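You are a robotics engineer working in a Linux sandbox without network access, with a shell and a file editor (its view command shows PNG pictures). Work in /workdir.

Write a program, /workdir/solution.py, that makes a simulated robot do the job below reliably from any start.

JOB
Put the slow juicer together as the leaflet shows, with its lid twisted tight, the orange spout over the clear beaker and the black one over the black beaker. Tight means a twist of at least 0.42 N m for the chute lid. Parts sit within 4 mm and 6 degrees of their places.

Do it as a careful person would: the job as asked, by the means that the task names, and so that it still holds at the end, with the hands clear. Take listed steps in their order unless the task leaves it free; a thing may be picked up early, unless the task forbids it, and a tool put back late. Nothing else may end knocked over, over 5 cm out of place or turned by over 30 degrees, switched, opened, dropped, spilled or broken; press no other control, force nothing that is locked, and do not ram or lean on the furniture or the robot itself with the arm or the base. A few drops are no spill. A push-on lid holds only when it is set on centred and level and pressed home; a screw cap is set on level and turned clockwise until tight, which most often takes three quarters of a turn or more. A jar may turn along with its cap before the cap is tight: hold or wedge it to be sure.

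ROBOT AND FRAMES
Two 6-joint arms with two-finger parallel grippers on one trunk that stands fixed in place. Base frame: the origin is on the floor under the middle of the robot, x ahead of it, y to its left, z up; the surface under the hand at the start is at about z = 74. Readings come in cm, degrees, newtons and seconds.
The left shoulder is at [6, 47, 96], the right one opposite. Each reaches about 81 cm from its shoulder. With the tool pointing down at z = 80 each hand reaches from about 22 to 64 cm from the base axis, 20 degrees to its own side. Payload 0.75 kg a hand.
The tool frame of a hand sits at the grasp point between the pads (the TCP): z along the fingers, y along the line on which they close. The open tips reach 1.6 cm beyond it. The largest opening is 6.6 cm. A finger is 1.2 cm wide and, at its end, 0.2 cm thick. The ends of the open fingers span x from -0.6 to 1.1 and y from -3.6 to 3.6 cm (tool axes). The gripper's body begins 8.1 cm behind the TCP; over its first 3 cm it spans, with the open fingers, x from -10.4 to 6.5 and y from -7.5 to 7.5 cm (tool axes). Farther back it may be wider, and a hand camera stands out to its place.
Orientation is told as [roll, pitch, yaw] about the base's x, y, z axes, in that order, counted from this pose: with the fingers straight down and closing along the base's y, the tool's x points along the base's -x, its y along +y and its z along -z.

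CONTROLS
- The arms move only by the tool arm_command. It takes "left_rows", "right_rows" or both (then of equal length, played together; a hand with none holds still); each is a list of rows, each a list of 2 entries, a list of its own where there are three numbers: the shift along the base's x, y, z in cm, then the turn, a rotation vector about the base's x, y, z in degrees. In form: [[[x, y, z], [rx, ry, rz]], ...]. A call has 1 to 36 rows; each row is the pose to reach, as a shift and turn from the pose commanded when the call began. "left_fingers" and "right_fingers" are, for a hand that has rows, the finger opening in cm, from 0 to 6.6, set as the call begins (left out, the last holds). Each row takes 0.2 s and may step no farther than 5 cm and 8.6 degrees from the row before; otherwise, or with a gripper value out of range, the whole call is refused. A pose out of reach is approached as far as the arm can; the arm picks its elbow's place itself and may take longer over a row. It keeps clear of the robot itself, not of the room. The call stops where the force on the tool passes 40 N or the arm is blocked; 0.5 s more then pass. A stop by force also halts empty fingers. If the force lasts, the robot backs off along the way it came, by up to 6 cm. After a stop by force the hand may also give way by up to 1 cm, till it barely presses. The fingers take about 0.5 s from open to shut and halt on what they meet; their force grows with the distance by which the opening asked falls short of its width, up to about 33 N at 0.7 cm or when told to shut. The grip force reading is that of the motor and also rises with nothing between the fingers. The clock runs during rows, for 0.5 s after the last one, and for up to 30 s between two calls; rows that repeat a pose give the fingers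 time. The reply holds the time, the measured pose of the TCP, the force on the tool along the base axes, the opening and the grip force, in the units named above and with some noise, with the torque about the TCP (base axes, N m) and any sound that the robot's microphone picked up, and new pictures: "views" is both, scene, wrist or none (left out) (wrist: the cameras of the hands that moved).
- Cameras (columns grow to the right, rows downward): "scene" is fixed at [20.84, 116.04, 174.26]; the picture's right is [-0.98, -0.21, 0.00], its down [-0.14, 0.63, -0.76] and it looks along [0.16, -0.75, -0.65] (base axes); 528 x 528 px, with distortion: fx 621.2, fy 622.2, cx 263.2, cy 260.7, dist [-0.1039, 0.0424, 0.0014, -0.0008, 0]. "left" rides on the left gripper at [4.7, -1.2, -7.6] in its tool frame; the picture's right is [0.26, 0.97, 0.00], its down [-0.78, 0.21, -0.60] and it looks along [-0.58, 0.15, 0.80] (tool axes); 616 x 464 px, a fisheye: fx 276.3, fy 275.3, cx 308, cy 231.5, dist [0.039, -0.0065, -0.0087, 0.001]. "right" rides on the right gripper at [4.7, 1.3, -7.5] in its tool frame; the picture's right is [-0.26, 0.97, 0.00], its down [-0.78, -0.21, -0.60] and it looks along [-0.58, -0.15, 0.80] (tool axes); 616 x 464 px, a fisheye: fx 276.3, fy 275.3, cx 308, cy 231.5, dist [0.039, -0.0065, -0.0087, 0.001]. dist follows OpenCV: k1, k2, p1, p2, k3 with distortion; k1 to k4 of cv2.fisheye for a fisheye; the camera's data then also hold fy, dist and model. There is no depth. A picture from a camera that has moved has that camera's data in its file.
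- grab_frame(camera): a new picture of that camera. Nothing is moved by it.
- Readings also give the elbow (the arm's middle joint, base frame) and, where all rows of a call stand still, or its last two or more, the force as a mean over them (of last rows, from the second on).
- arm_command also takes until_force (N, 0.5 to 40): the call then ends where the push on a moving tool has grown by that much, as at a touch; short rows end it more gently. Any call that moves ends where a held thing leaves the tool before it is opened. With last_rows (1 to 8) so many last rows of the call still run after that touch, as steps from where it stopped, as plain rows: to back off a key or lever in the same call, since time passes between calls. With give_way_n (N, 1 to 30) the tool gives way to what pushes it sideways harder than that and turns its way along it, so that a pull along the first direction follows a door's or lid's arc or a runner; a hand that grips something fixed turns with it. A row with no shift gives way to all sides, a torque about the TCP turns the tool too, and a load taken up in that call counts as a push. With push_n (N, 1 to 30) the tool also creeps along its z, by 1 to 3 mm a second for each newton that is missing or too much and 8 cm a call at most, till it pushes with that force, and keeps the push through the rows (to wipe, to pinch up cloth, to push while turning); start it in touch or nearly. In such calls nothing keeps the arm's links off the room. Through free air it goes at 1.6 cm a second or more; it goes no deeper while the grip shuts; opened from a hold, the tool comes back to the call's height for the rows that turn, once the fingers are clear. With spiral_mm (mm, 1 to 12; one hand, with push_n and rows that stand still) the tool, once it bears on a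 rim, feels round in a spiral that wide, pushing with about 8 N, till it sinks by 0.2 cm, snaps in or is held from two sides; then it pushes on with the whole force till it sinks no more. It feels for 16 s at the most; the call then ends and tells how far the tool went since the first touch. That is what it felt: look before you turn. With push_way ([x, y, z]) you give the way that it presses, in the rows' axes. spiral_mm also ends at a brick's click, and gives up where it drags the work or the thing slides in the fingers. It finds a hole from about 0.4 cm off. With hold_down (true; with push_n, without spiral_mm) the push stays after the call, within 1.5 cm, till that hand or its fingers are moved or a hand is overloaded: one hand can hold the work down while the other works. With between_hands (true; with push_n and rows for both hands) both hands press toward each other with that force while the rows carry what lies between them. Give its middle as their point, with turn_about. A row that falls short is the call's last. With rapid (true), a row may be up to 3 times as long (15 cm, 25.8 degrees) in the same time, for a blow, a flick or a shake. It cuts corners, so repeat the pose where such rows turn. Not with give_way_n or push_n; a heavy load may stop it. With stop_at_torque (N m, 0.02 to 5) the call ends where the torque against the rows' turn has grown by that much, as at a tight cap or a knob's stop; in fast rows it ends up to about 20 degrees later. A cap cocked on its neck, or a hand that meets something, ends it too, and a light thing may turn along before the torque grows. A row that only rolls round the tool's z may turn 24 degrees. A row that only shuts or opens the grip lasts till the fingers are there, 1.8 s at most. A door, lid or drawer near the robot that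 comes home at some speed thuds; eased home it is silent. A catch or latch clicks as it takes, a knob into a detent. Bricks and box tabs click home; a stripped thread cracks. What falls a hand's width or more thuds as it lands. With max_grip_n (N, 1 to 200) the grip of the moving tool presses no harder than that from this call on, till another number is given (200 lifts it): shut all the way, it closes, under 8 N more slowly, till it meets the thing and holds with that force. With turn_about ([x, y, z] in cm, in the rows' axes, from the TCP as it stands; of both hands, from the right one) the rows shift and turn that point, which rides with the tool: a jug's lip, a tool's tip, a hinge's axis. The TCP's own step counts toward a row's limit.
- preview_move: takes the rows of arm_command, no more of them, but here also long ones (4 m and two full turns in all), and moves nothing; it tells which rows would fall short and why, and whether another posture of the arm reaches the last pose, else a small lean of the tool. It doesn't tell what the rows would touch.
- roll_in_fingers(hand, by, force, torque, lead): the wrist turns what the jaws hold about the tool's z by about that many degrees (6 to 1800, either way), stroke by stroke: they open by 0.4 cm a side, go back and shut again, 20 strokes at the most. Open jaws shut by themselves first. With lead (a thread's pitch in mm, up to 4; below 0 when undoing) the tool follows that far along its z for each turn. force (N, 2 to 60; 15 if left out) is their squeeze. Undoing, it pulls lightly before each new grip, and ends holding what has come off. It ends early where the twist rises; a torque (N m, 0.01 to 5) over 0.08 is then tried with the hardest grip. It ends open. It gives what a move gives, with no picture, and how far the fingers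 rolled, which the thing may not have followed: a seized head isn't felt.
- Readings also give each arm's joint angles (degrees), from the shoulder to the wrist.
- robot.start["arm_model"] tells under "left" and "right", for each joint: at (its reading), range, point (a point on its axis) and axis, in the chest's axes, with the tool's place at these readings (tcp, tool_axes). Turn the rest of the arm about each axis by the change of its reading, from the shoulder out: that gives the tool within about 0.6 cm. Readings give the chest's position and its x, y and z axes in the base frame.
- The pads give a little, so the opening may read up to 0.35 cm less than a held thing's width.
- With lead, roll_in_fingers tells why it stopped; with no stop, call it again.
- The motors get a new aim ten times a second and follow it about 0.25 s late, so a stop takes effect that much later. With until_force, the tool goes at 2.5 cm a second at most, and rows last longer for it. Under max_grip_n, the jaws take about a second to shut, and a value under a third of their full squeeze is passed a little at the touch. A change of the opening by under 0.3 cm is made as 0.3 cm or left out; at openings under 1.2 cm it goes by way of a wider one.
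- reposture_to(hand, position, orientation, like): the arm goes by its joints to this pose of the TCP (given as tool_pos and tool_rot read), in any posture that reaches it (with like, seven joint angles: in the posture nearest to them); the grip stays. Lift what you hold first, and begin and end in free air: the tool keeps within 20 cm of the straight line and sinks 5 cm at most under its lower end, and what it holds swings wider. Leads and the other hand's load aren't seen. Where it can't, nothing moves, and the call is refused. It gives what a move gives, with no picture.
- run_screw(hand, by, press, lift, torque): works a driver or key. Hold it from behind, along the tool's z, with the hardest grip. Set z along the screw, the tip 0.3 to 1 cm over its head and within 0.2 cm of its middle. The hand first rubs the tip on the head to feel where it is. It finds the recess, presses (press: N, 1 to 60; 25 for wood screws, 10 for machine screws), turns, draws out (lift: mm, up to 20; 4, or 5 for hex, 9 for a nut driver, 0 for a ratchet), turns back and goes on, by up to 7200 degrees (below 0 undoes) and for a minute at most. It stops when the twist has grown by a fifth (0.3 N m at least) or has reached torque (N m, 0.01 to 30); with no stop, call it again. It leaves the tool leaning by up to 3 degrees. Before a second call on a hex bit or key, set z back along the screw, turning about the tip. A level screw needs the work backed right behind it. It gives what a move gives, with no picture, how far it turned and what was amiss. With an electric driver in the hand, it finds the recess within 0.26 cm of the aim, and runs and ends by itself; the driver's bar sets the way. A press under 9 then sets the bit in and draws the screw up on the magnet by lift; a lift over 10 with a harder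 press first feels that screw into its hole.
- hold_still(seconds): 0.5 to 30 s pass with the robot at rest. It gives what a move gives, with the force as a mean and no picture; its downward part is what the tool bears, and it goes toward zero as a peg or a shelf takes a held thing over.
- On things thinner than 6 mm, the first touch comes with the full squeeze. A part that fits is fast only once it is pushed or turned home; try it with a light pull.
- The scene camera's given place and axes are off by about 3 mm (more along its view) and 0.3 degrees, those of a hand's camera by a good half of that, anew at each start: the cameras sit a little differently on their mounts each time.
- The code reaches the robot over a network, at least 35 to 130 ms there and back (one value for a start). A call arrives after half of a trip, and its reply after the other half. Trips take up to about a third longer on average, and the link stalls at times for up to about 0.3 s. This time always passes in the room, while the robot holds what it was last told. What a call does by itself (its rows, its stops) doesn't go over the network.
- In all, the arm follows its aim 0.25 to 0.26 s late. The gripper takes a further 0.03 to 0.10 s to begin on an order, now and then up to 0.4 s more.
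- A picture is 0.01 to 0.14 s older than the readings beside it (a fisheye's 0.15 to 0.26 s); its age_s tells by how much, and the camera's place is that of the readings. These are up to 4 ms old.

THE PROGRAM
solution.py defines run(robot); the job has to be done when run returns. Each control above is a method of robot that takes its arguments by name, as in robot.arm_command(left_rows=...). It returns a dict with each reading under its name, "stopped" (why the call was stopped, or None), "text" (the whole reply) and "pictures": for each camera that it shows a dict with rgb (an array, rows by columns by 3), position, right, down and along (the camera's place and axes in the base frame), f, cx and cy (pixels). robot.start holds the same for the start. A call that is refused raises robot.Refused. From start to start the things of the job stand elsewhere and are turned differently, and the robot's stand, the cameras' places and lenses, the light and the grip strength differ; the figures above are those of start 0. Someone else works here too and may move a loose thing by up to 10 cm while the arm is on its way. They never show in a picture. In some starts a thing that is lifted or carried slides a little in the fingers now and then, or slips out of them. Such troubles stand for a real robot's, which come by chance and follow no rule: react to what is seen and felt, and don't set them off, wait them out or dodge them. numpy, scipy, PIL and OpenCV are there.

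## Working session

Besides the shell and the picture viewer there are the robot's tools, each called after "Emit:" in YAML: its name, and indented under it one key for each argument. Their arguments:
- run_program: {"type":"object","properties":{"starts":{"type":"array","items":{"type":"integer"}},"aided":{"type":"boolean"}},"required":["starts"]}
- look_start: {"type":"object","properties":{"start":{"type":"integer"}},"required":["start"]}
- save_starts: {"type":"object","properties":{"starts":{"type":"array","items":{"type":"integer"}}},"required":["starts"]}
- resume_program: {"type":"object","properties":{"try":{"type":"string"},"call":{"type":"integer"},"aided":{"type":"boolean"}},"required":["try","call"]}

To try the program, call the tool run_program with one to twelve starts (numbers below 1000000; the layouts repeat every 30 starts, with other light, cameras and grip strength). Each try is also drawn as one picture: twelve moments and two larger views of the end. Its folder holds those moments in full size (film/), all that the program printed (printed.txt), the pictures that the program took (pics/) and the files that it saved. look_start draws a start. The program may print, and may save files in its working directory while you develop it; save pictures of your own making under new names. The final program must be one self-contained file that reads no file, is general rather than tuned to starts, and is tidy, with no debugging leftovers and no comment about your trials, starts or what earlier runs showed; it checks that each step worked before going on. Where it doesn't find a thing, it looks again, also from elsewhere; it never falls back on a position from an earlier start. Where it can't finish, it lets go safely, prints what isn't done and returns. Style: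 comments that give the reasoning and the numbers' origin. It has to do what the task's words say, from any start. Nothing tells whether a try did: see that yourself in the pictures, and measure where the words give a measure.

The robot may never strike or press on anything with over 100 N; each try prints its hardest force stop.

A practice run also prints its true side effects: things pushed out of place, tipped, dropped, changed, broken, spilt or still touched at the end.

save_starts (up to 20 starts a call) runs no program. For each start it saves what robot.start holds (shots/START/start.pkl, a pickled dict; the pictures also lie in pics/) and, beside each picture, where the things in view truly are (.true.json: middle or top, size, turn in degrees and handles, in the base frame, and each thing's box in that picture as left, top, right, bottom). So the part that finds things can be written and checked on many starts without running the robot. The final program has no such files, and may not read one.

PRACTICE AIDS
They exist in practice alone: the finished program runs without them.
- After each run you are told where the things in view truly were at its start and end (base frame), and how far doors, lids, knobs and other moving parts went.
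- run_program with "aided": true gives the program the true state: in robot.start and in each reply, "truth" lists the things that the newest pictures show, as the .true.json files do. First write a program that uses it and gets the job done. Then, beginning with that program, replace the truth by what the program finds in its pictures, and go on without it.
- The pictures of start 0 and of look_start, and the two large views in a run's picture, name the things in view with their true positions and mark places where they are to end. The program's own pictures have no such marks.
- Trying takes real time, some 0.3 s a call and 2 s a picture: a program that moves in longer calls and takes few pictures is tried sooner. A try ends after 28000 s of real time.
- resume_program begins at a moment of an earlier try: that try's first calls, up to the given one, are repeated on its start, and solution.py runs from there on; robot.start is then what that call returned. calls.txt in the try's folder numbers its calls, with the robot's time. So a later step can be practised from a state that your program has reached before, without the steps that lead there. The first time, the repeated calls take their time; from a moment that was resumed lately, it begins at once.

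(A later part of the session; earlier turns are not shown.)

```bash
cd /workdir && export OMP_NUM_THREADS=1 OPENBLAS_NUM_THREADS=1; awk '/== .* pusher/,0' runs/031_start100/log.txt | cut -c1-170; awk '/== .* pusher/,0' runs/031_start98/log.txt | cut -c1-170 | head -14
```

```text
== [382] pusher: left tilt 20 az -119>-50 cost 0.9 
  [385] t506 look l:juic90/90 push87/88 | rel [-13.72 -12.47   3.87] lean 0.0 err [-0.02  0.03 -0.08] truelean 0
  [388] t509 look l:juic79/81 push81/78 | rel [-13.74 -12.45   3.87] lean 0.0 err [-0.04  0.05 -0.08] truelean 0
  [394] t515 look l:push77/77 | rel [-13.80 -12.56   7.00] lean 0.6 err [-0.10  0.14 -0.05] truelean 1 w2.60
  [397] t522 look l:base71/68 lid95/95 funn100/98 juic89/83 push80/78 | rel [-1.92  2.23 31.90] lean 1.2 err [-0.02  0.03 -0.05] truelean 0 w2.60
  [400] t524 look l:funn100/97 push75/71 | rel [ 0.16  0.00 30.17] lean 0.6 err [-0.04  0.00 -0.18] truelean 2 w2.60
   [417] down (0, 0) 6.8(-0,-0,-1|3) 6.3(-0,-0,-1|3) 5.6(-0,-0,0|3) 5.2(0,-0,-0|3) 4.7(-0,0,-1|3) 4.0(0,-1,-0|2) 3.6(0,-0,-1|2) 3.0(0,0,-1|4) 2.3(-1,-0,0|3) 1.7(-0,-1,1|3
  [422] t544 look l:base70/71 lid90/90 funn100/100 pulp64/62 juic86/95 push79/72 | rel [ 0.32 -0.25 23.03] lean 15.8 err [ 0.32 -0.25  0.58] truelean 0
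   NOT SEATED pusher off [0.24 0.19 0.92] lean 16.0 yaw 170.0 | true [38.0, 13.0, 96.4] tilt 0 yaw 152.0
== [422] pusher: left tilt 20 az -46>-50 cost 0.7 
  [425] t548 look l:lid93/91 funn90/91 juic86/84 push68/67 | rel [ 0.36 -0.31 22.79] lean 16.2 err [ 0.36 -0.31  0.34] truelean 0
  [428] t551 look l:lid88/88 funn86/90 push69/72 | rel [ 0.41 -0.38 22.58] lean 16.5 err [ 0.41 -0.38  0.13] truelean 0
  [433] t558 look l:funn83/81 push79/74 | rel [ 0.03  0.13 30.39] lean 3.0 err [-0.07  0.13 -0.16] truelean 1 w2.60
  [436] t562 look l:lid83/84 funn97/97 juic69/60 push81/75 | rel [-9.51 -4.31 31.91] lean 0.7 err [-0.01  0.09 -0.14] truelean 2 w2.60
  [439] t566 look l:funn100/98 push81/81 | rel [ 0.05 -0.18 30.52] lean 0.5 err [-0.05  0.02 -0.13] truelean 2 w2.60
   [460] down (0, 0) 6.9(0,-1,-1|3) 6.4(-1,-1,-2|2) 5.6(-1,-1,1|3) 5.0(1,1,1|2) 4.5(-1,-2,1|0) 4.3(-3,0,-3|7) 3.6(1,0,-1|3) 3.0(1,0,-1|3) 2.2(1,0,2|4) 1.9(0,1,-1|3) 1.2(0
  [465] t588 look l:lid90/89 funn97/95 juic78/72 push79/86 | rel [ 0.10 -0.03 22.11] lean 0.5 err [ 0.10 -0.13 -0.34] truelean 0
   SEATED pusher off [-0.00 -0.05  0.00] lean 0.4 yaw 169.9 | true [38.0, 13.1, 96.4] tilt 0 yaw 152.0
END calls 466 t 593
== [399] pusher: right tilt 51 az 149>50 cost 7.2 
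  [403] t554 look r:base98/96 juic91/85 push90/85 | rel [-18.76 -41.50   3.86] lean 0.0 err [ 0.14 -0.00 -0.09] truelean 0
  [406] t557 look r:base99/96 push90/88 | rel [-18.71 -41.60   3.86] lean 0.1 err [ 0.19 -0.10 -0.09] truelean 0
  [411] t563 look r:base98/95 push71/71 | rel [-18.90 -41.14   7.04] lean 7.7 err [ 0.00  0.06 -0.11] truelean 10 w2.41
  [414] t572 look r:lid86/82 funn97/95 push73/72 | rel [-9.93  3.23 32.06] lean 3.1 err [-0.03  0.13 -0.39] truelean 3 w2.34
Trying again: the right hand can't reach there
== [415] pusher: right tilt 43 az 55>146 cost 1.4 [31.00  0.20] lean 0
  [417] t576 look r:lid86/83 funn97/97 push70/69 | rel [-9.90  3.20 32.12] lean 3.7 err [-0.00  0.00 -0.33] truelean 3 w2.34
  [420] t584 look r:push79/72 | rel [-16.63  -7.99   6.92] lean 0.6 err [ 0.07  0.01 -0.23] truelean 0 w2.34
  [423] t587 look r:base84/79 push77/76 | rel [-16.18  -7.80   5.87] lean 0.9 err [ 0.02 -0.10 -0.08] truelean 1 w2.34
   [427] down (0, 0) 0.3(0,-0,-0|2) -0.1(1,-0,-2|3) -0.1(0,-1,-7|11) F [-8.50 -8.90 10.60]
  [432] t597 look r:base90/90 push86/77 | rel [-16.42  -7.81   3.87] lean 0.0 err [ 0.08 -0.11 -0.08] truelean 0
== [432] pusher: left tilt 30 az 9>-39 cost 0.9 
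  [436] t611 look l:base89/85 cham89/85 lid91/79 funn89/89 juic90/85 push87/92 | rel [-16.53  -7.73   3.87] lean 0.0 err [-0.03 -0.03 -0.08] truelean 0
```

```bash
cd /workdir; ls; cat build.sh; wc -l src/*; ls old
```

```text
aimerr.py
aug.py
ay.py
build.sh
bund.py
bund2.py
bundle.py
cam.py
data.py
dev.py
dims.py
dl.py
ed.py
ev.py
fin.py
fing.py
fit0.py
fr2.py
fr3.py
fric.py
hist.py
hyp.py
kin.py
leaf.py
lf2.py
lib.py
ly.py
mont.py
mv.py
mvs.py
old
one.py
pics
pl.py
pl2.py
raw.py
refit.py
replay.py
rf.py
rf2.py
rp.py
rs.py
rt.py
runs
scale.py
scale2.py
seat.py
seq.py
shots
sl2.py
sl3.py
slip.py
sm.sh
so.py
solution.py
src
start0
surv.py
t1.py
t10.py
t11.py
t12.py
t13.py
t14.py
t15.py
t16.py
t17.py
t2.py
t3.py
t4.py
t5.py
t6.py
t7.py
t8.py
t9.py
truth.py
v
why.py
zoom.py
#!/bin/bash
# build.sh [extra files]  -> solution.py ; lib.py = without extras
cd /workdir; cat src/[a-z]_*.py > lib.py; cat lib.py "$@" > solution.py
   110 src/a_geom.py
   189 src/b_arm.py
   286 src/c_shapes.py
    22 src/cen_hook.txt
   222 src/d_view.py
   102 src/dbg.py
     0 src/dbg_add.txt
    22 src/drop_exp.txt
    16 src/drop_hook.txt
    39 src/e1.py
    43 src/e2.py
    16 src/e3.py
     4 src/e4.py
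     6 src/e5.py
    24 src/e6.py
   389 src/e_world.py
    68 src/explib.py
   353 src/f_plan.py
   101 src/g_hand.py
   382 src/h_job.py
    16 src/look_hook.txt
    24 src/stand_hook.txt
  2434 total
lib_015.py
lib_016.py
src_016
src_017
src_022
src_027
src_031
src_1
src_1930
```

```bash
cd /workdir; ./build.sh; cat src/a_geom.py src/b_arm.py src/c_shapes.py
```

```text
"""Puts the slow juicer together as its leaflet shows.

Units are cm, degrees and newtons; poses are 4 x 4 matrices in the base frame.
"""
import contextlib
import itertools

import cv2
import numpy as np
from scipy.ndimage import distance_transform_edt, maximum_filter
from scipy.spatial.transform import Rotation


# ---------------------------------------------------------------- geometry

UP = np.array([0.0, 0.0, 1.0])
TOOL_DOWN = np.diag([-1.0, 1.0, -1.0])  # the tool's axes at roll = pitch = yaw = 0


def turn(vector):
    """Matrix of a rotation vector."""
    return cv2.Rodrigues(np.radians(np.asarray(vector, float)))[0]


def turn_of(matrix):
    """Rotation vector of a matrix."""
    return Rotation.from_matrix(matrix[:3, :3]).as_rotvec(degrees=True)


def about_y(angle):
    c, s = np.cos(np.radians(angle)), np.sin(np.radians(angle))
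    return np.array([[c, 0, s], [0, 1, 0], [-s, 0, c]])


def about_z(angle):
    c, s = np.cos(np.radians(angle)), np.sin(np.radians(angle))
    return np.array([[c, -s, 0], [s, c, 0], [0, 0, 1]])


def pose(position=(0, 0, 0), axes=None):
    result = np.eye(4)
    result[:3, 3] = position
    if axes is not None:
        result[:3, :3] = axes
    return result


def inverse(t):
    return pose(-t[:3, :3].T @ t[:3, 3], t[:3, :3].T)


def nudge(step):
    """Pose of a small step: three shifts, then a rotation vector."""
    return pose(step[:3], turn(step[3:]))


def step_of(t):
    return np.r_[t[:3, 3], turn_of(t)]


def shifted(t, shift):
    return pose(t[:3, 3] + shift, t[:3, :3])


def swung(t, about, angle):
    """A pose turned about the upright line through the origin of another."""
    return pose(about[:3, 3], about_z(angle)) @ shifted(t, -about[:3, 3])


def apply(t, points):
    return np.asarray(points, float) @ t[:3, :3].T + t[:3, 3]


def unit(v):
    return v / (np.linalg.norm(v, axis=-1, keepdims=True) + 1e-12)


def heading(v):
    return np.degrees(np.arctan2(v[1], v[0]))


def toward(angle):
    return about_z(angle)[:, 0]


def wrap(angle):
    return (angle + 180) % 360 - 180


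def lean(t):
    """Angle between a pose's z axis and the vertical."""
    return np.degrees(np.arccos(np.clip(t[2, 2], -1, 1)))


def doubt(deviations, place, pivot):
    """Covariance, in a pose's own frame, of shifts and turns along the room's axes; the turns
    are about a pivot in that frame."""
    root = np.kron(np.eye(2), place[:3, :3].T) * deviations
    root[:3] += np.radians(np.cross(pivot, root[3:].T)).T
    return root @ root.T


def tool_axes(azimuth, tilt):
    """Fingers tilted from straight down towards an azimuth, closing along a level line."""
    return about_z(azimuth) @ about_y(-tilt) @ TOOL_DOWN


class Trouble(Exception):
    """A step did not work; the message says which."""


# ---------------------------------------------------------------- the arms

# Links as robot.start["arm_model"] gives them with all joints at zero.
UPPER_ARM = np.array([5.95, 0.0, 30.0])
FOREARM = 30.0
HAND = 20.0
JOINTS = [0, 1, 3, 4, 5, 6]  # the third of the seven readings is a fixed joint
STIFFNESS = np.array([1.4, 3.5, 3.5, 1.2, 1.4, 0.5])  # N m a degree, from the force readings
MATTERS = np.array([0.07, 0.07, 0.25, 0.7, 0.7, 1.2])  # errors of a pose that weigh alike
OPEN = 6.6


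class Arm:
    """One arm in terms of its readings: kinematics, and rows that allow for friction."""

    def __init__(self, robot, side):
        self.robot, self.side = robot, side
        self.sign = -1 if side == "left" else 1  # the arms' roll joints are mirrored
        model = robot.start["arm_model"][side]
        self.shoulder = np.add(model["point"][1], robot.start["chest position"])
        self.limits = np.array(model["range"])[JOINTS]
        # By how much the command leads the joints: to cross their play, and to press.
        self.lag, self.strain = np.zeros(6), np.zeros(6)
        self.read(robot.start)
        picture = robot.start["pictures"][side]
        self.mount = inverse(self.forward(self.q)) @ camera_pose(picture)

    def read(self, reply):
        """Takes the joints from the tool's pose, which is read more finely than they are."""
        axes = Rotation.from_euler("xyz", reply[self.side + "_tool_rot"], degrees=True)
        tool = pose(reply[self.side + "_tool_pos"], axes.as_matrix() @ TOOL_DOWN)
        coarse = np.array(reply[self.side + "_joint angles"])[JOINTS]
        fine = self.backward(tool)
        self.q = fine if fine is not None and np.abs(fine - coarse).max() < 2 else coarse
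        self.width = reply[self.side + "_width"]
        self.squeeze = reply[self.side + "_finger_force"]
        self.force = np.array(reply[self.side + "_wrist_force"])
        self.torque = np.array(reply[self.side + "_torque"])

    def links(self, q):
        """Elbow, wrist and the tool's axes."""
        swing = about_z(self.sign * q[0])
        elbow = self.shoulder + swing @ about_y(q[1]) @ UPPER_ARM
        fore = swing @ about_y(q[1] + q[2])
        axes = fore @ about_z(self.sign * q[3]) @ about_y(q[4]) @ about_z(self.sign * q[5])
        return elbow, elbow + FOREARM * fore[:, 2], axes

    def forward(self, q):
        _, wrist, axes = self.links(q)
        return pose(wrist + HAND * axes[:, 2], axes)

    def backward(self, tool):
        """Joints for a pose, elbow up and wrist bent down as at the start; None if too far."""
        wrist = tool[:3, 3] - HAND * tool[:3, 2] - self.shoulder
        upper, reach = np.linalg.norm(UPPER_ARM), np.linalg.norm(wrist)
        if not 5 < reach < upper + FOREARM:
            return None
        crank = np.degrees(np.arctan2(UPPER_ARM[0], UPPER_ARM[2]))
        bend = np.degrees(np.arccos((reach**2 - upper**2 - FOREARM**2) / (2 * upper * FOREARM)))
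        rise = np.degrees(np.arccos((reach**2 + upper**2 - FOREARM**2) / (2 * upper * reach)))
        pitch = np.degrees(np.arctan2(np.hypot(wrist[0], wrist[1]), wrist[2])) - rise - crank
        m = (about_z(heading(wrist)) @ about_y(pitch + bend + crank)).T @ tool[:3, :3]
        return np.array([self.sign * heading(wrist), pitch, bend + crank,
                         self.sign * heading(m[:2, 2]), lean(m),
                         self.sign * heading([-m[2, 0], m[2, 1]])])

    def room(self, q):
        """Degrees left to the nearest limit. The arm is stretched at an elbow of 11, and
        the wrist's two rolls fall into one line at a bend of 0: both count as limits."""
        if q is None:
            return -90.0
        return min((q - self.limits[:, 0]).min() - 3, (self.limits[:, 1] - q).min() - 3,
                   q[2] - 30, 160 - q[2], q[4] - 10, 125 - abs(q[3]))

    @staticmethod
    def levers(q):
        """Level lever arms (m) with which the arm's weight loads its three pitch joints."""
        a = np.radians(q)
        upper = 0.0595 * np.cos(a[1]) + 0.3 * np.sin(a[1])
        fore = 0.3 * np.sin(a[1] + a[2])
        hand = 0.2 * (np.sin(a[1] + a[2]) * np.cos(a[4])
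                      + np.cos(a[1] + a[2]) * np.sin(a[4]) * np.cos(a[3]))
        return np.array([0, upper + 0.6 * fore + 0.25 * hand, fore + 0.4 * hand, 0, hand, 0])

    def sticking(self, q):
        """A joint stands still until its command leads it by this much: half the play that
        shows in the readings when it reverses, which grows with its load."""
        return abs(self.levers(q)) * [0, 1.5, 1.0, 0, 0, 0] + [0.25, 0.25, 0.14, 0.18, 0.11, 0.25]

    def command(self, q, lag):
        """The command that holds the joints at q: they sag by some degrees per m of lever."""
        return q + lag - self.levers(q) * [0, 3.7, 2.1, 0, 1.2, 0]

    def paced(self, postures):
        """Rows through postures: well within a row's limits, and gentle at both ends."""
        fine = np.vstack([np.linspace(a, b, 12, endpoint=False)
                          for a, b in zip(postures, postures[1:])] + [postures[-1]])
        tools = [self.forward(q) for q in fine]
        steps = np.array([step_of(inverse(a) @ b) for a, b in zip(tools, tools[1:])])
        rows = np.r_[0, np.cumsum(np.max([np.linalg.norm(steps[:, :3], axis=1) / 3.3,
                                          np.linalg.norm(steps[:, 3:], axis=1) / 6.5,
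                                          np.abs(np.diff(fine, axis=0)).max(1) / 8], axis=0))]
        pace = np.r_[0.4, np.ones(int(rows[-1])), 0.6, 0.25]
        marks = np.cumsum(pace) / pace.sum() * rows[-1]
        return list(np.array([np.interp(marks, rows, joint) for joint in fine.T]).T)

    def short_step(self, goal, point):
        """Joints that bring a point of the tool to where it is at the goal's joints. A joint
        that has to cross its play lands badly, so others stand in for it where they can."""
        def at(q):
            tool = self.forward(q)
            return np.r_[apply(tool, point), turn_of(tool[:3, :3] @ end[:3, :3].T)] / MATTERS

        end = self.forward(goal)
        want = at(goal) - at(self.q)
        rates = np.transpose([at(goal + small) - at(goal) for small in 0.1 * np.eye(6)]) / 0.1
        best, play = (np.inf, goal), self.sticking(goal)
        for used in itertools.product((0, 1), repeat=6):
            moves = rates * used
            step = np.linalg.solve(moves.T @ moves + 0.05 * np.eye(6), moves.T @ want)
            doubt = (0.25 * abs(np.sign(step) * play - self.lag)
                     + 0.15 * np.minimum(abs(step), 0.6))
            error = ((moves @ step - want) ** 2).sum() + ((moves * doubt) ** 2).sum()
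            best = min(best, (error, self.q + step), key=lambda pair: pair[0])
        return best[1]

    def give(self, q, press):
        """The lead of the commands with which the tool presses straight down with a force."""
        sink = [self.forward(q)[2, 3] - self.forward(q + small)[2, 3] for small in 0.1 * np.eye(6)]
        return press * np.degrees(sink) / 10 / STIFFNESS

    def commands(self, path, lead, press):
        """Commanded poses along a path of joints, the present one first, and the leads at its
        end. Each joint's command leads it across its play; the strain changes by at most 1.5
        degrees a row. A row that this makes too long is divided."""
        poses = [self.forward(self.command(self.q, self.lag + self.strain))]
        lag, strain, before = self.lag, self.strain, self.q
        for count, q in enumerate(itertools.chain(path, itertools.repeat(path[-1]))):
            change = self.give(q, press) - strain
            if count >= len(path) and abs(change).max() < 0.01:
                return poses, lag, strain
            strain = strain + change / max(abs(change).max() / 1.5, 1)
            aim = np.sign(q - before) * self.sticking(q)
            lag = lag + (aim - lag) * lead * np.minimum(np.abs(q - before) / 0.03, 1)
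            step = step_of(inverse(poses[-1]) @ self.forward(self.command(q, lag + strain)))
            rows = int(max(np.linalg.norm(step[:3]) / 4.8, np.linalg.norm(step[3:]) / 8.3)) + 1
            poses += [poses[-1] @ nudge(step * (k + 1) / rows) for k in range(rows)]
            before = q

    def follow(self, path, fingers=None, lead=1.0, press=0, touching=False, **options):
        """Plays a path of joints, a row each. Gives the reason if it was stopped."""
        was, restarted = self.q, False
        poses, lag, strain = self.commands(path, lead, press)
        if fingers is not None:
            options[self.side + "_fingers"] = float(fingers)
        for first in range(0, len(poses) - 1, 36):
            begin, *ends = poses[first:first + 37]
            options[self.side + "_rows"] = [
                [(end - begin)[:3, 3].tolist(), turn_of(end @ inverse(begin)).tolist()]
                for end in ends]
            try:
                reply = self.robot.arm_command(**options)
            except self.robot.Refused as refusal:
                return str(refusal)
            self.read(reply)
            if reply["stopped"] or any("out of reach" in key for key in reply):
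                # The robot then takes the measured pose for its command.
                self.lag, self.strain, restarted = np.zeros(6), np.zeros(6), True
            if reply["stopped"]:
                return reply["stopped"]
        if restarted:
            return "it fell short" if abs(path[-1] - self.q).max() > 10 else None
        # A joint that moved is near the end of its play, whatever the model says; one that
        # stayed behind has taken up that much more of it.
        leading, play = lag + path[-1] - self.q, self.sticking(self.q)
        moved = (((self.q - was) * np.sign(lag) > 0.15)
                 | (abs(path[-1] - self.q) < 0.5 * np.ptp(path, axis=0)))
        self.lag = np.clip(np.where(moved, 0.7 * np.sign(lag) * play + 0.3 * leading, leading),
                           -play - 0.3, play + 0.3)
        # Up to 4 mm beyond that is the model's error, which the next step takes up. More is a
        # touch: the next step must not add to it, or the push would grow and grow.
        beyond = self.forward(self.q + leading - self.lag) - self.forward(self.q)
        touched = press or (touching and np.linalg.norm(beyond[:3, 3]) > 0.4)
        self.strain = strain + (leading - self.lag if touched else 0)
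        return None

    def wait(self, seconds):
        self.read(self.robot.hold_still(seconds=seconds))


# ---------------------------------------------------------------- the parts' shapes

SPACING = 0.4  # between the points at which an edge is looked for
UNSEEN, OTHER, TOP, DARK, PALE, RED, ORANGE = range(7)  # colours; TOP is the table's


def circle(radius, height, count, first=0, last=360, middle=(0, 0)):
    a = np.radians(first + (last - first) * (np.arange(count) + 0.5) / count)
    return np.c_[middle[0] + radius * np.cos(a), middle[1] + radius * np.sin(a),
                 np.full(count, height)]


def ring(radius, height, first=0, last=360, faces=None):
    """A round edge. A row of an edge holds a point, its tangent and the normals of the two
    faces that meet there; if those are given (by their rise), it only counts as an outline."""
    count = int(np.radians(last - first) * max(radius / SPACING, 4))
    normals = [circle(np.cos(a), np.sin(a), count, first, last) * (faces is not None)
               for a in np.radians(faces or (0, 0))]
    return np.hstack([circle(radius, height, count, first, last),
                      circle(1, 0, count, first + 90, last + 90), *normals])


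def hoop(inner, outer, low, high, *arc):
    """The outline of a hoop; where two of its faces show, they are too alike to tell apart."""
    return [ring(inner, low, *arc, faces=(180, -90)), ring(outer, low, *arc, faces=(-90, 0)),
            ring(outer, high, *arc, faces=(0, 90)), ring(inner, high, *arc, faces=(90, 180))]


def line(begin, end, faces=(np.zeros(3), np.zeros(3))):
    way = np.subtract(end, begin, dtype=float)
    count = int(np.linalg.norm(way) / SPACING) + 1
    points = begin + way * ((np.arange(count) + 0.5) / count)[:, None]
    return np.c_[points, np.tile(np.r_[unit(way), faces[0], faces[1]], (count, 1))]


def prism(corners, low, high):
    """Edges of an upright prism, its corners given anticlockwise."""
    corners = np.c_[corners, np.zeros(len(corners))]
    after = np.roll(corners, -1, axis=0)
    sides = unit(np.cross(after - corners, UP))
    edges = []
    for a, b, side, before in zip(corners, after, sides, np.roll(sides, 1, axis=0)):
        edges += [line(a + low * UP, b + low * UP, (side, -UP)),
                  line(a + high * UP, b + high * UP, (side, UP)),
                  line(a + low * UP, a + high * UP, (side, before))]
    return np.vstack(edges)


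def block(first, last, half, low, high, inner):
    """Edges of a box along x, less those of the end (0 or 1) by which it is fixed."""
    edges = prism([(first, -half), (last, -half), (last, half), (first, half)], low, high)
    return edges[abs(edges[:, 0] - (first, last)[inner]) > 0.01]


def helix(turns, heights, radii):
    """Points and tangents of a right-handed helix from the x axis on, its radius by height."""
    shares = np.linspace(0, 1, 48 * turns)
    z = heights[0] + shares * (heights[-1] - heights[0])
    a, r = 2 * np.pi * turns * shares, np.interp(z, heights, radii)
    points = np.c_[r * np.cos(a), r * np.sin(a), z]
    return np.c_[points, unit(np.gradient(points, axis=0))]


class Shape:
    """A part in its own frame, whose origin is the middle of its underside.

    walls: lines of (radius, height) that, turned about the axis, hide what lies behind them;
        a third number shifts the axis along x
    edges: the edges that show well
    flanks: (radius, height, radius, height) of the walls whose outline shows well
    mark: a colour and points that have it, by which it is told from the other parts
    slants: the angles at which it may come to lie after a fall; flat parts stay upright
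    sole: its mark from beneath, if it may come to stand on its head
    keys: more such marks, each with a weight, that tell how it is turned
    bulk: (x, radius, height) of upright cylinders that enclose it, if one is too coarse
    bead: the middle line of a round bead on it, and that bead's radius
    inside: a shape that shows through its walls from close by
    """

    def __init__(self, walls, edges, flanks, mark,
                 slants=(), sole=None, keys=(), bulk=None, bead=None, inside=None):
        self.walls = np.array([[*a[:2], *b[:2], sum(a[2:])]
                               for wall in walls for a, b in zip(wall, wall[1:])])
        self.edges = np.vstack(edges)
        self.flanks, self.mark, self.sole, self.keys = flanks, mark, sole, keys
        self.slants, self.bead, self.inside = slants, bead, inside
        self.radius = self.walls[:, [0, 2]].max()
        self.height = self.walls[:, [1, 3]].max()
        self.reach = np.hypot(self.edges[:, 0], self.edges[:, 1]).max()
        self.bulk = bulk or [(0, self.reach, self.height)]
        self.round = not bead and not any(x for x, _, _ in self.bulk)
        self.skin = np.vstack([circle(r, z, 14, middle=(x, 0))
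                               for x, r, top in self.bulk for z in (0, top)])
        self.middle = UP * self.height / 2

    def resting(self, axes):
        """Its pose with these axes, its middle over the origin and its lowest point at 0."""
        r, z = self.walls[:, :4].reshape(-1, 2).T
        height = (r * np.hypot(*axes[2, :2]) - z * axes[2, 2]).max()
        if self.bead:
            height = max(height, self.bead[1] - (self.bead[0][:, :3] @ axes[2]).min())
        return pose(UP * height - axes @ self.middle * [1, 1, 0], axes)

    def fallen(self):
        """Its poses on the table after a fall, other than upright."""
        ways = [*itertools.product(range(0, 360, 30), self.slants), *[(0, 180)] * bool(self.sole)]
        return [self.resting(about_z(angle) @ about_y(slant)) for angle, slant in ways]

    def outline(self, eye):
        """Points and tangents of the edges that may show from a place."""
        way = eye - self.edges[:, :3]
        facing = (way * self.edges[:, 6:9]).sum(1) * (way * self.edges[:, 9:]).sum(1)
        edges = [self.edges[facing <= 0]]
        for r1, z1, r2, z2 in self.flanks:
            grazing = (r1 + (r2 - r1) * (eye[2] - z1) / (z2 - z1)) / np.hypot(eye[0], eye[1])
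            for side in (-1, 1) if abs(grazing) < 0.95 else ():
                out = toward(heading(eye) + side * np.degrees(np.arccos(grazing)))
                edges.append(line(r1 * out + z1 * UP, r2 * out + z2 * UP))
        edges = [edge[:, :6] for edge in edges]
        if self.bead:
            middle, radius = self.bead
            out = radius * unit(np.cross(middle[:, 3:], eye - middle[:, :3]))
            edges += [middle + np.c_[side * out, 0 * out] for side in (-1, 1)]
        return np.hsplit(np.vstack(edges), 2)

    def hides(self, eye, points):
        """Which lines of sight pass through a wall (each a cone, or flat)."""
        r1, z1, r2, z2, shift = self.walls.T[:, :, None]
        length = np.linalg.norm(eye - points, axis=1)
        (x, y, z), (dx, dy, dz) = points.T, (eye - points).T / length
        x = x - shift
        slope = (r2 - r1) / np.where(z2 == z1, 1e-5, z2 - z1)
        r, dr = r1 + slope * (z - z1), slope * dz
        a = dx * dx + dy * dy - dr * dr + 1e-12
        b = x * dx + y * dy - r * dr
        root = np.sqrt(np.maximum(b * b - a * (x * x + y * y - r * r), 0))
        hidden = np.zeros(len(points), bool)
        for t in ((root - b) / a, (-root - b) / a):
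            share = (z + t * dz - z1) / np.where(z2 == z1, 1e-5, z2 - z1)
            hidden |= ((root > 0.01) & (t > 0.15) & (t < length)
                       & (share > 0) & (share < 1)).any(0)
        if self.bead:
            to = self.bead[0][:, None, :3] - points
            t = (to * np.c_[dx, dy, dz]).sum(2)
            hidden |= ((t > 0.5) & ((to**2).sum(2) - t**2 < (0.95 * self.bead[1]) ** 2)).any(0)
        return hidden


class Stack:
    """Shapes, each with its pose, taken as one. Fitted alone, a part might take a neighbour's
    rim for its own."""

    inside = None

    def __init__(self, parts):
        self.parts = [(shape, place, np.linalg.inv(place)) for shape, place in parts]

    def outline(self, eye):
        edges = [(place, shape.outline(apply(back, eye))) for shape, place, back in self.parts]
        return (np.vstack([apply(place, points) for place, (points, _) in edges]),
                np.vstack([tangents @ place[:3, :3].T for place, (_, tangents) in edges]))

    def hides(self, eye, points):
        hidden = np.zeros(len(points), bool)
        for shape, _, back in self.parts:
            hidden[~hidden] = shape.hides(apply(back, eye), apply(back, points[~hidden]))
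        return hidden


def rim(gap):
    """Half of the rim on the base's deck, and the gap for a spout at which it begins."""
    first, last = gap + 22.5, gap + 157.5
    ends = [line(r * toward(a) + DECK * UP, r * toward(a) + (DECK + 0.66) * UP,
                 (toward(a + face), out * toward(a)))
            for a, face in ((first, -90), (last, 90)) for r, out in ((5.22, -1), (5.56, 1))]
    return [ring(5.56, DECK, gap - 20, gap + 20), *ends,
            *hoop(5.22, 5.56, DECK, DECK + 0.66, first, last)]


def beaker(colour):
    """Through the clear one, the inner side of the wall shows more strongly than the outer."""
    inner = [(0, 0.3), (2.58, 0.3), (2.58, 6.48)]
    inside = Shape([inner], [ring(2.58, 0.3, faces=(-90, 0))], [(2.58, 0.3, 2.58, 6.2)], None)
    return Shape([[*inner[1:], (2.87, 6.48), (2.87, 0), (0, 0)]],
                 [ring(2.87, 0), ring(2.87, 6.48), ring(2.58, 6.48)], [(2.87, 0, 2.87, 6.48)],
                 (colour, np.r_[circle(2.2, 0.6, 10), circle(2.2, 6.0, 10)]),
                 slants=[90], inside=inside if colour == PALE else None)


def auger():
    """A domed body with a knob, and three turns of a round flight whose ends are cut off."""
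    body = [(2.43, 0), (2.52, 3.47), (1.45, 5.64), (0.76, 6.05), (0.76, 7.62)]
    flanks = [(*a, *b) for a, b in zip(body, body[1:])]
    rises = [np.degrees(np.arctan2(r1 - r2, z2 - z1)) for r1, z1, r2, z2 in flanks]
    flight, thick = helix(3, [0.49, 3.47, 5.25], [2.52, 2.56, 1.74]), 0.29
    cut = ring(thick, 0)[::2, [0, 2, 1, 3, 5, 4, 6, 7, 8, 9, 10, 11]]  # upright, in the x-z plane
    return Shape([[(0, 0), *body, (0, 7.62)]],
                 [ring(*body[0], faces=(-90, 0)), ring(*body[1], faces=rises[:2]),
                  ring(*body[2], faces=rises[1:3]), ring(*body[3]), ring(*body[4]),
                  *(cut + np.r_[end, np.zeros(9)] for end in flight[[0, -1], :3])], flanks,
                 (ORANGE, np.r_[circle(1.9, 0.7, 10), circle(1.9, 3.5, 10), circle(0.3, 7, 3)]),
                 slants=[90, 113], bulk=[(0, 2.85, 5.5), (0, 0.8, 7.7)], bead=(flight, thick))


TRAY = np.vstack([circle(3.56, 0, 6, a - 9, a + 99, (x * 9.78, y * 2.6))[:, :2]
                  for a, x, y in ((0, 1, 1), (90, -1, 1), (180, -1, -1), (270, 1, -1))])
SEAT = 9.15  # from the base's axis to the middle of a beaker's seat
DECK = 9.48  # height of the base's top

# The sizes were measured on the parts. The base's x axis points to the juice beaker's seat,
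# and the chamber's along its orange spout.
SHAPES = {
    "base": Shape(
        [[(5.56, 1.1), (5.56, DECK + 0.66), (5.22, DECK + 0.66), (5.22, DECK), (0.67, DECK),
          (0.67, 13.05), (0.4, 13.4)],
         *([(3.1, 1.1, x), (3.1, 1.6, x), (3.35, 1.6, x)] for x in (-SEAT, SEAT))],
        [prism(TRAY, 0.08, 1.13), ring(5.59, 1.13), *rim(0), *rim(180)],
        [(5.56, 1.13, 5.56, DECK), (0.67, 10.8, 0.67, 13.0)],
        (RED, np.r_[circle(4.2, DECK, 12), circle(2.5, DECK, 6)]),
        bulk=[(0, 5.7, 10.3), (0, 0.7, 13.5), (-8, 6.8, 1.6), (0, 6.8, 1.4), (8, 6.8, 1.6)]),
    "pulp beaker": beaker(DARK),
    "juice beaker": beaker(PALE),
    "seal": Shape(
        [[(0.77, 0), (1.46, 0), (1.5, 0.84), (1.42, 0.95), (0.77, 0.86), (0.77, 0)]],
        [ring(1.46, 0), ring(1.5, 0.84), ring(1.42, 0.95, faces=(45, 90)), ring(0.77, 0.86)],
        [(1.5, 0.1, 1.5, 0.85)],
        (ORANGE, circle(1.15, 0.8, 12))),
    "chamber": Shape(
        [[(1.64, 0), (4.99, 0), (4.99, 7.39), (4.7, 7.39), (4.7, 0.1), (1.64, 0.1)]],
        [ring(4.99, 0), ring(4.99, 7.39), ring(4.7, 7.39), ring(1.64, 0.1),
         block(4.95, 6.52, 1.66, 0, 1.48, inner=0), block(6.52, 8.74, 0.91, 0, 1.51, inner=0),
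         block(-8.76, -4.95, 1.65, 0, 2.51, inner=1)],
        [(4.99, 0, 4.99, 7.39)],
        (PALE, np.r_[circle(4.3, 0.4, 14), circle(3.0, 0.4, 10)]),
        keys=[(ORANGE, line((5.5, 0, 1), (8.4, 0, 1)), 1.0),
              (DARK, line((-8.4, 0, 1.5), (-5.5, 0, 1.5)), 0.4)],  # much else is dark, too
        bulk=[(0, 5.05, 7.5), (5.6, 1.9, 1.5), (7.8, 1.3, 1.5), (-7.3, 2.3, 2.6)]),
    "cage": Shape(
        [[(4.06, 0), (4.38, 0), (4.38, 0.66), (4.06, 0.66), (4.06, 0)],
         [(4.12, 5.49), (4.52, 5.49), (4.52, 6.33), (4.12, 6.33), (4.12, 5.49)]],
        [*hoop(4.06, 4.38, 0, 0.66), *hoop(4.12, 4.52, 5.49, 6.33)], [],
        (PALE, np.r_[circle(4.2, 0.4, 12), circle(4.35, 6.0, 20)])),
    "strainer": Shape(
        [[(1.65, 0), (3.3, 0), (3.87, 5.81), (4.0, 5.81), (4.0, 6.73), (3.7, 6.73),
          (3.08, 0.26), (1.65, 0.26)]],
        [ring(3.3, 0), ring(4.0, 5.81), ring(4.0, 6.73), ring(3.7, 6.73), ring(1.65, 0.26),
         ring(1.65, 0, faces=(180, -90))],
        [(3.3, 0, 3.87, 5.81), (4.0, 5.81, 4.0, 6.73)],
        (DARK, circle(3.55, 6.2, 20)), slants=[83], sole=(DARK, circle(2.5, 0, 20))),
    "auger": auger(),
    "lid": Shape(
        [[(2.1, 0.9), (5.48, 0), (5.48, 1.21), (2.37, 1.21), (2.37, 6.49), (2.1, 6.49),
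          (2.1, 0.9)]],
        [ring(5.48, 0), ring(5.48, 1.21), ring(2.37, 1.21), ring(2.37, 6.49), ring(2.1, 6.49)],
        [(5.48, 0, 5.48, 1.21), (2.37, 1.21, 2.37, 6.49)],
        (PALE, np.r_[circle(4.8, 1.21, 16), circle(3.5, 1.21, 10)]),
        bulk=[(0, 5.55, 1.3), (0, 2.4, 6.6)]),
    "funnel": Shape(
        [[(2.45, 0), (2.75, 0), (2.75, 1.2), (4.56, 3.27), (4.27, 3.27), (2.52, 1.43),
          (2.09, 1.43), (2.45, 0)]],
        [ring(2.75, 0), ring(4.56, 3.27), ring(2.09, 1.43)],
        [(2.75, 0, 2.75, 1.2), (2.75, 1.2, 4.56, 3.25)],
        (RED, circle(3.8, 2.9, 20))),
    "pusher": Shape(
        [[(0, 0), (1.86, 0), (1.9, 4.78), (2.3, 4.78), (2.3, 5.1), (1.06, 5.1),
          (1.06, 6.6), (1.35, 7.05), (1.35, 7.66), (0, 7.66)]],
        [ring(1.86, 0), ring(2.3, 4.78), ring(2.3, 5.1), ring(1.06, 5.1), ring(1.35, 7.66)],
        [(1.9, 0.1, 1.9, 4.78), (1.06, 5.1, 1.06, 6.6), (1.35, 7.05, 1.35, 7.66)],
        (DARK, np.r_[circle(1.4, 0.6, 8), circle(1.7, 5.0, 8), circle(0.7, 7.2, 4)]), slants=[85]),
}

# A finger, section by section from its tip (tool axes): z, x from, x to, how far its inner
# side lies behind the pad, and its thickness.
FINGER = np.array([[1.7, -0.1, 0.8, 0, 0.15], [-3.3, -2.0, 1.75, 0.25, 2.0],
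                   [-4.4, -2.5, 2.6, 0.3, 2.3], [-5.5, -2.7, 2.8, 0.35, 2.4],
                   [-8.0, -2.2, 2.2, 0.6, 2.5]])


def finger_sections(opening, side, levels):
    """The four corners of one finger's sections at these levels of the tool's z."""
    low, high, inset, thick = (np.interp(-levels, -FINGER[:, 0], c) for c in FINGER.T[1:])
    inner = opening / 2 + inset
    return np.stack([np.c_[x, side * y, levels] for x in (low, high)
                     for y in (inner, inner + thick)], axis=1)
```

```bash
cd /workdir; cat src/d_view.py
```

```text
# ---------------------------------------------------------------- pictures

BINS = 8  # edges are told apart by their direction, in steps of 180 / BINS degrees


def camera_pose(picture):
    u, _, vt = np.linalg.svd(np.array([picture["right"], picture["down"], picture["along"]]).T)
    return pose(picture["position"], u @ vt)


class View:
    """A picture of a hand's camera: its edges and colours, less what the fingers hide."""

    def __init__(self, picture, arm):
        self.arm = arm
        self.focus = np.array([picture["f"], picture["fy"]])
        self.middle = np.array([picture["cx"], picture["cy"]])
        self.bend = np.r_[picture["dist"][3::-1], 1]
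        self.rgb = cv2.GaussianBlur(np.asarray(picture["rgb"], np.float32), (0, 0), 0.8)
        self.size = np.array(self.rgb.shape[1::-1])
        self.free = self.find_free()
        self.gaps = self.find_edges()
        self.colours = self.find_colours()
        self.back = None  # from the room's frame to the camera's, once the picture is read

    def project(self, points):
        """Pixels of points in the camera's frame, by OpenCV's fisheye model."""
        off = np.hypot(points[..., 0], points[..., 1]) + 1e-9
        angle = np.minimum(np.arctan2(off, points[..., 2]), 1.5)
        scale = angle * np.polyval(self.bend, angle * angle) / off
        return points[..., :2] * scale[..., None] * self.focus + self.middle

    def at(self, image, pixels, *layer):
        """An image's values at pixels; outside, those of its rim, which counts as hidden."""
        index = np.clip(pixels + 0.5, 0, self.size - 1).astype(int)
        return image[(*layer, index[..., 1], index[..., 0])]

    def find_free(self):
        free = np.zeros(self.rgb.shape[:2], np.uint8)
        cv2.circle(free, self.middle.astype(int).tolist(), int(self.size[0] / 2), 1, -1)
        free[[0, -1]] = free[:, [0, -1]] = 0
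        for side in (-1, 1):
            sections = finger_sections(self.arm.width, side, np.linspace(1.7, -8, 20))
            corners = self.project(apply(inverse(self.arm.mount), sections)).astype(np.int32)
            for pair in zip(corners, corners[1:]):
                cv2.fillConvexPoly(free, cv2.convexHull(np.vstack(pair)), 0)
        # The camera sits up to 2 mm off its given place, some 6 px at the fingers.
        return cv2.erode(free, cv2.getStructuringElement(cv2.MORPH_ELLIPSE, (15, 15))) > 0

    def find_edges(self):
        """For each direction, every pixel's distance to the nearest edge that runs so."""
        dx, dy = (cv2.Sobel(self.rgb, cv2.CV_32F, *d, scale=1 / 8) for d in ((1, 0), (0, 1)))
        xx, yy, xy = (dx * dx).sum(2), (dy * dy).sum(2), (dx * dy).sum(2)
        angle = 0.5 * np.arctan2(2 * xy, xx - yy)
        # Contrast is taken relative to brightness, so that edges in the shade count too.
        strength = np.sqrt(xx + yy) * 250 / (self.rgb.mean(2) + 120)
        self.faint = max(3.5, 3.5 * np.percentile(strength[self.free], 35))
        gx, gy = ((20 * strength * f(angle)).astype(np.int16) for f in (np.cos, np.sin))
        edge = (cv2.Canny(gx, gy, 20 * self.faint, 32 * self.faint, L2gradient=True) > 0)
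        edge &= self.free
        step = angle * BINS / np.pi
        return np.array([cv2.distanceTransform(
            (~edge | (abs((step - k + BINS / 2) % BINS - BINS / 2) > 1)).astype(np.uint8),
            cv2.DIST_L2, 3) for k in range(BINS)])

    def gap(self, pixels, normals):
        """How far from each pixel the nearest edge with that normal is."""
        bins = np.round(np.arctan2(normals[..., 1], normals[..., 0]) * BINS / np.pi).astype(int)
        return self.at(self.gaps, pixels, bins % BINS)

    def offsets(self, pixels, normals, reach):
        """How far along each normal the nearest edge lies, to a fraction of a pixel."""
        steps = np.arange(-reach - 1.5, reach + 1.6, 0.5)
        across = pixels[:, None] + steps[:, None] * normals[:, None]
        along = normals[:, None, ::-1] * [1, -1]
        strip = np.mean([cv2.remap(self.rgb, (across + k * along).astype(np.float32), None,
                                   cv2.INTER_LINEAR) for k in (-1.5, 0, 1.5)], axis=0)
        slope = np.linalg.norm(strip[:, 4:] - strip[:, :-4], axis=2) / 2
        before, here, after = slope[:, :-2], slope[:, 1:-1], slope[:, 2:]
        contrast = here * 250 / (strip[:, 3:-3].mean(2) + 120) / self.faint
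        peak = (here >= before) & (here > after) & (contrast > 0.8)
        worth = peak * np.minimum(contrast, 4) * np.exp(-(steps[3:-3] / reach) ** 2)
        best = np.arange(len(pixels)), worth.argmax(1)
        fine = (before - after)[best] / np.minimum((before + after - 2 * here)[best], -1e-6)
        return np.where(peak.any(1), steps[3:-3][best[1]] + fine / 4, np.inf)

    def find_colours(self):
        """Names each pixel's colour. Cast and brightness differ from camera to camera and
        across a picture, so all is taken relative to the yellow of the table near by."""
        small = self.rgb[::4, ::4]
        red, green, blue = np.moveaxis(small, 2, 0)
        yellow = (self.free[::4, ::4] & (np.minimum(red, green) > 1.12 * blue)
                  & (green > 0.75 * red)) * (green / 255) ** 4
        sums = cv2.GaussianBlur(np.dstack([small, np.ones_like(red)]) * yellow[..., None],
                                (0, 0), 10)
        sums += 0.02 * sums.mean((0, 1)) + 1e-6 * np.float32([190, 180, 120, 1])
        top = cv2.resize(sums[..., :3] / sums[..., 3:], self.size)
        red, green, blue = np.moveaxis((self.rgb + 10) / (top + 10), 2, 0)
        warm, cold = np.log(red / green), np.log(blue / green)
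        # The bounds lie between the values that the parts show in all kinds of light.
        return np.select(
            [~self.free, warm > 0.68, (warm > 0.22) & (cold < -0.15), warm > 0.22,
             green < 0.44, cold > 0.07, cold > -0.3],
            [UNSEEN, RED, ORANGE, OTHER, DARK, PALE, TOP], OTHER)

    def in_sight(self, shape, place, others):
        """The edges of a part that neither the fingers nor others hide, and their share."""
        eye = inverse(place)[:3, 3]
        points, tangents = shape.outline(eye)
        own = ~shape.hides(eye, points)
        points, tangents = points[own], tangents[own]
        if shape.inside and np.linalg.norm(eye) < 25:
            points, tangents = map(np.vstack, zip((points, tangents), shape.inside.outline(eye)))
        seen = apply(place, points)
        keep = self.at(self.free, self.project(seen))
        for other, other_place in others:
            back = inverse(other_place)
            keep[keep] = ~other.hides(back[:3, 3], apply(back, seen[keep]))
        return points[keep], tangents[keep], keep.mean()

    def share_of(self, colour, points):
        """The share of points (camera frame) that have a colour, and the share that show."""
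        found = self.at(self.colours, self.project(points))
        shown = (found != UNSEEN).mean(-1)
        return (found == colour).mean(-1) / np.maximum(shown, 0.3), shown


class Match:
    """A part's edges fitted to a picture, from a guess of its pose in the camera's frame.

    step: from the guess to the fitted pose; weight: the inverse of the covariance with which
    the picture alone gives that step, and pull: the step so given, times that weight;
    count: how many points of its edges should show, and shown: what share of all that is;
    share, sharp, close: the share of those that have an edge within 1.5 px, that have a clear
    one, and that have one within some 0.6 px.
    """

    def __init__(self, view, shape, guess, spread, others=()):
        self.view, self.shape, self.guess, self.others = view, shape, guess, others
        self.prior = np.linalg.inv(spread)
        self.step, self.pull, self.weight = np.zeros(6), np.zeros(6), np.zeros((6, 6))
        self.change = None  # how the guess changes with the state of the filter that made it
        self.share = self.sharp = self.close = self.count = self.shown = 0
        if self.search(np.linalg.cholesky(spread)):
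            self.refine()
        self.pose = guess @ nudge(self.step)

    def sample(self):
        """Pixels and normals of the edges in sight, and how the pixels move with the step."""
        place = self.guess @ nudge(self.step)
        points, tangents, self.shown = self.view.in_sight(self.shape, place, self.others)
        pixels, self.count = self.view.project(apply(place, points)), len(points)
        way = unit(self.view.project(apply(place, points + 0.01 * tangents)) - pixels)
        moves = [self.view.project(apply(self.guess @ nudge(self.step + small), points)) - pixels
                 for small in 0.01 * np.eye(6)]
        return pixels, way[:, ::-1] * [1, -1], np.stack(moves, axis=2) / 0.01

    def search(self, root):
        """Tries many poses, then more around the best, each round finer than the last."""
        dice = np.random.default_rng(0)
        kept = np.zeros((1, 6))
        for scale in (1.3, 0.6, 0.3, 0.15, 0.07):
            pixels, normals, moves = self.sample()
            if self.count < 12:
                return False
            few = slice(None, None, self.count // 120 + 1)
            pixels, normals, moves = pixels[few], normals[few], moves[few]
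            slack = np.sqrt(((np.einsum("ni,nij->nj", normals, moves) @ root) ** 2).sum(1).mean())
            slack = np.clip(0.35 * scale * slack, 1.2, 8)
            tries = np.r_[kept, kept[dice.integers(len(kept), size=700)]
                          + scale * dice.standard_normal((700, 6)) @ root.T]
            moved = pixels + ((tries - self.step) @ moves.reshape(-1, 6).T).reshape(
                len(tries), -1, 2)
            gaps = self.view.gap(moved, normals)
            # A full match is worth about as much as a step of ten standard deviations.
            worth = (50 * (1 / (1 + (gaps / slack) ** 2)).mean(1)
                     - 0.5 * ((tries @ self.prior) * tries).sum(1))
            kept = tries[np.argsort(-worth)[:int(6 + 20 * scale)]]
            self.step = kept[0]
        return True

    def refine(self):
        """Gauss-Newton steps on the edges' distances; those far off count for little."""
        for reach in (4, 3, 2.5, 2):
            pixels, normals, moves = self.sample()
            if self.count < 12:
                self.share = 0
                return
            offsets = self.view.offsets(pixels, normals, reach)
            self.share = np.mean(abs(offsets) < 1.5)
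            self.close = np.mean(1 / (1 + (offsets / 0.6) ** 2))
            self.sharp = np.mean(self.view.gap(pixels, normals) < 1.6)
            found = np.isfinite(offsets)
            rows, offsets = np.einsum("ni,nij->nj", normals, moves)[found], offsets[found]
            # Neighbouring points err alike, so each is given a standard deviation of 1.5 px.
            weighted = rows.T / (1 + (2.5 * offsets / reach) ** 2) / 1.5**2
            self.weight = weighted @ rows
            self.pull = weighted @ offsets + self.weight @ self.step
            self.step = np.linalg.solve(self.weight + self.prior, self.pull)

    def holds(self):
        """A true fit finds two thirds of its edges or more; clutter gives about half."""
        return self.quality() > 0.625

    def quality(self):
        enough = self.count >= 80 or (self.count >= 25 and self.shown > 0.3)
        return enough * (self.share + self.sharp) / 2

    def likeness(self):
        """How much this looks like the part on the table: edges, colour, table nearly all round."""
        view, beneath = self.view, inverse(self.pose)[2, 3] < 0
        colour, points = beneath and self.shape.sole or self.shape.mark
        if self.shown < 0.7 or self.count < 20:
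            return 0.0
        inside = view.share_of(colour, apply(self.pose, points))[0]
        pixels = view.project(apply(self.pose, self.shape.edges[:, :3]))
        ways = circle(1, 0, 40)[:, :2]
        around = view.at(view.colours, pixels[(pixels @ ways.T).argmax(0)] + 4 * ways)
        around = (around == TOP).sum() / max((around != UNSEEN).sum(), 28)
        return self.share * np.sqrt(self.sharp * inside * min(around / 0.8, 1))
```

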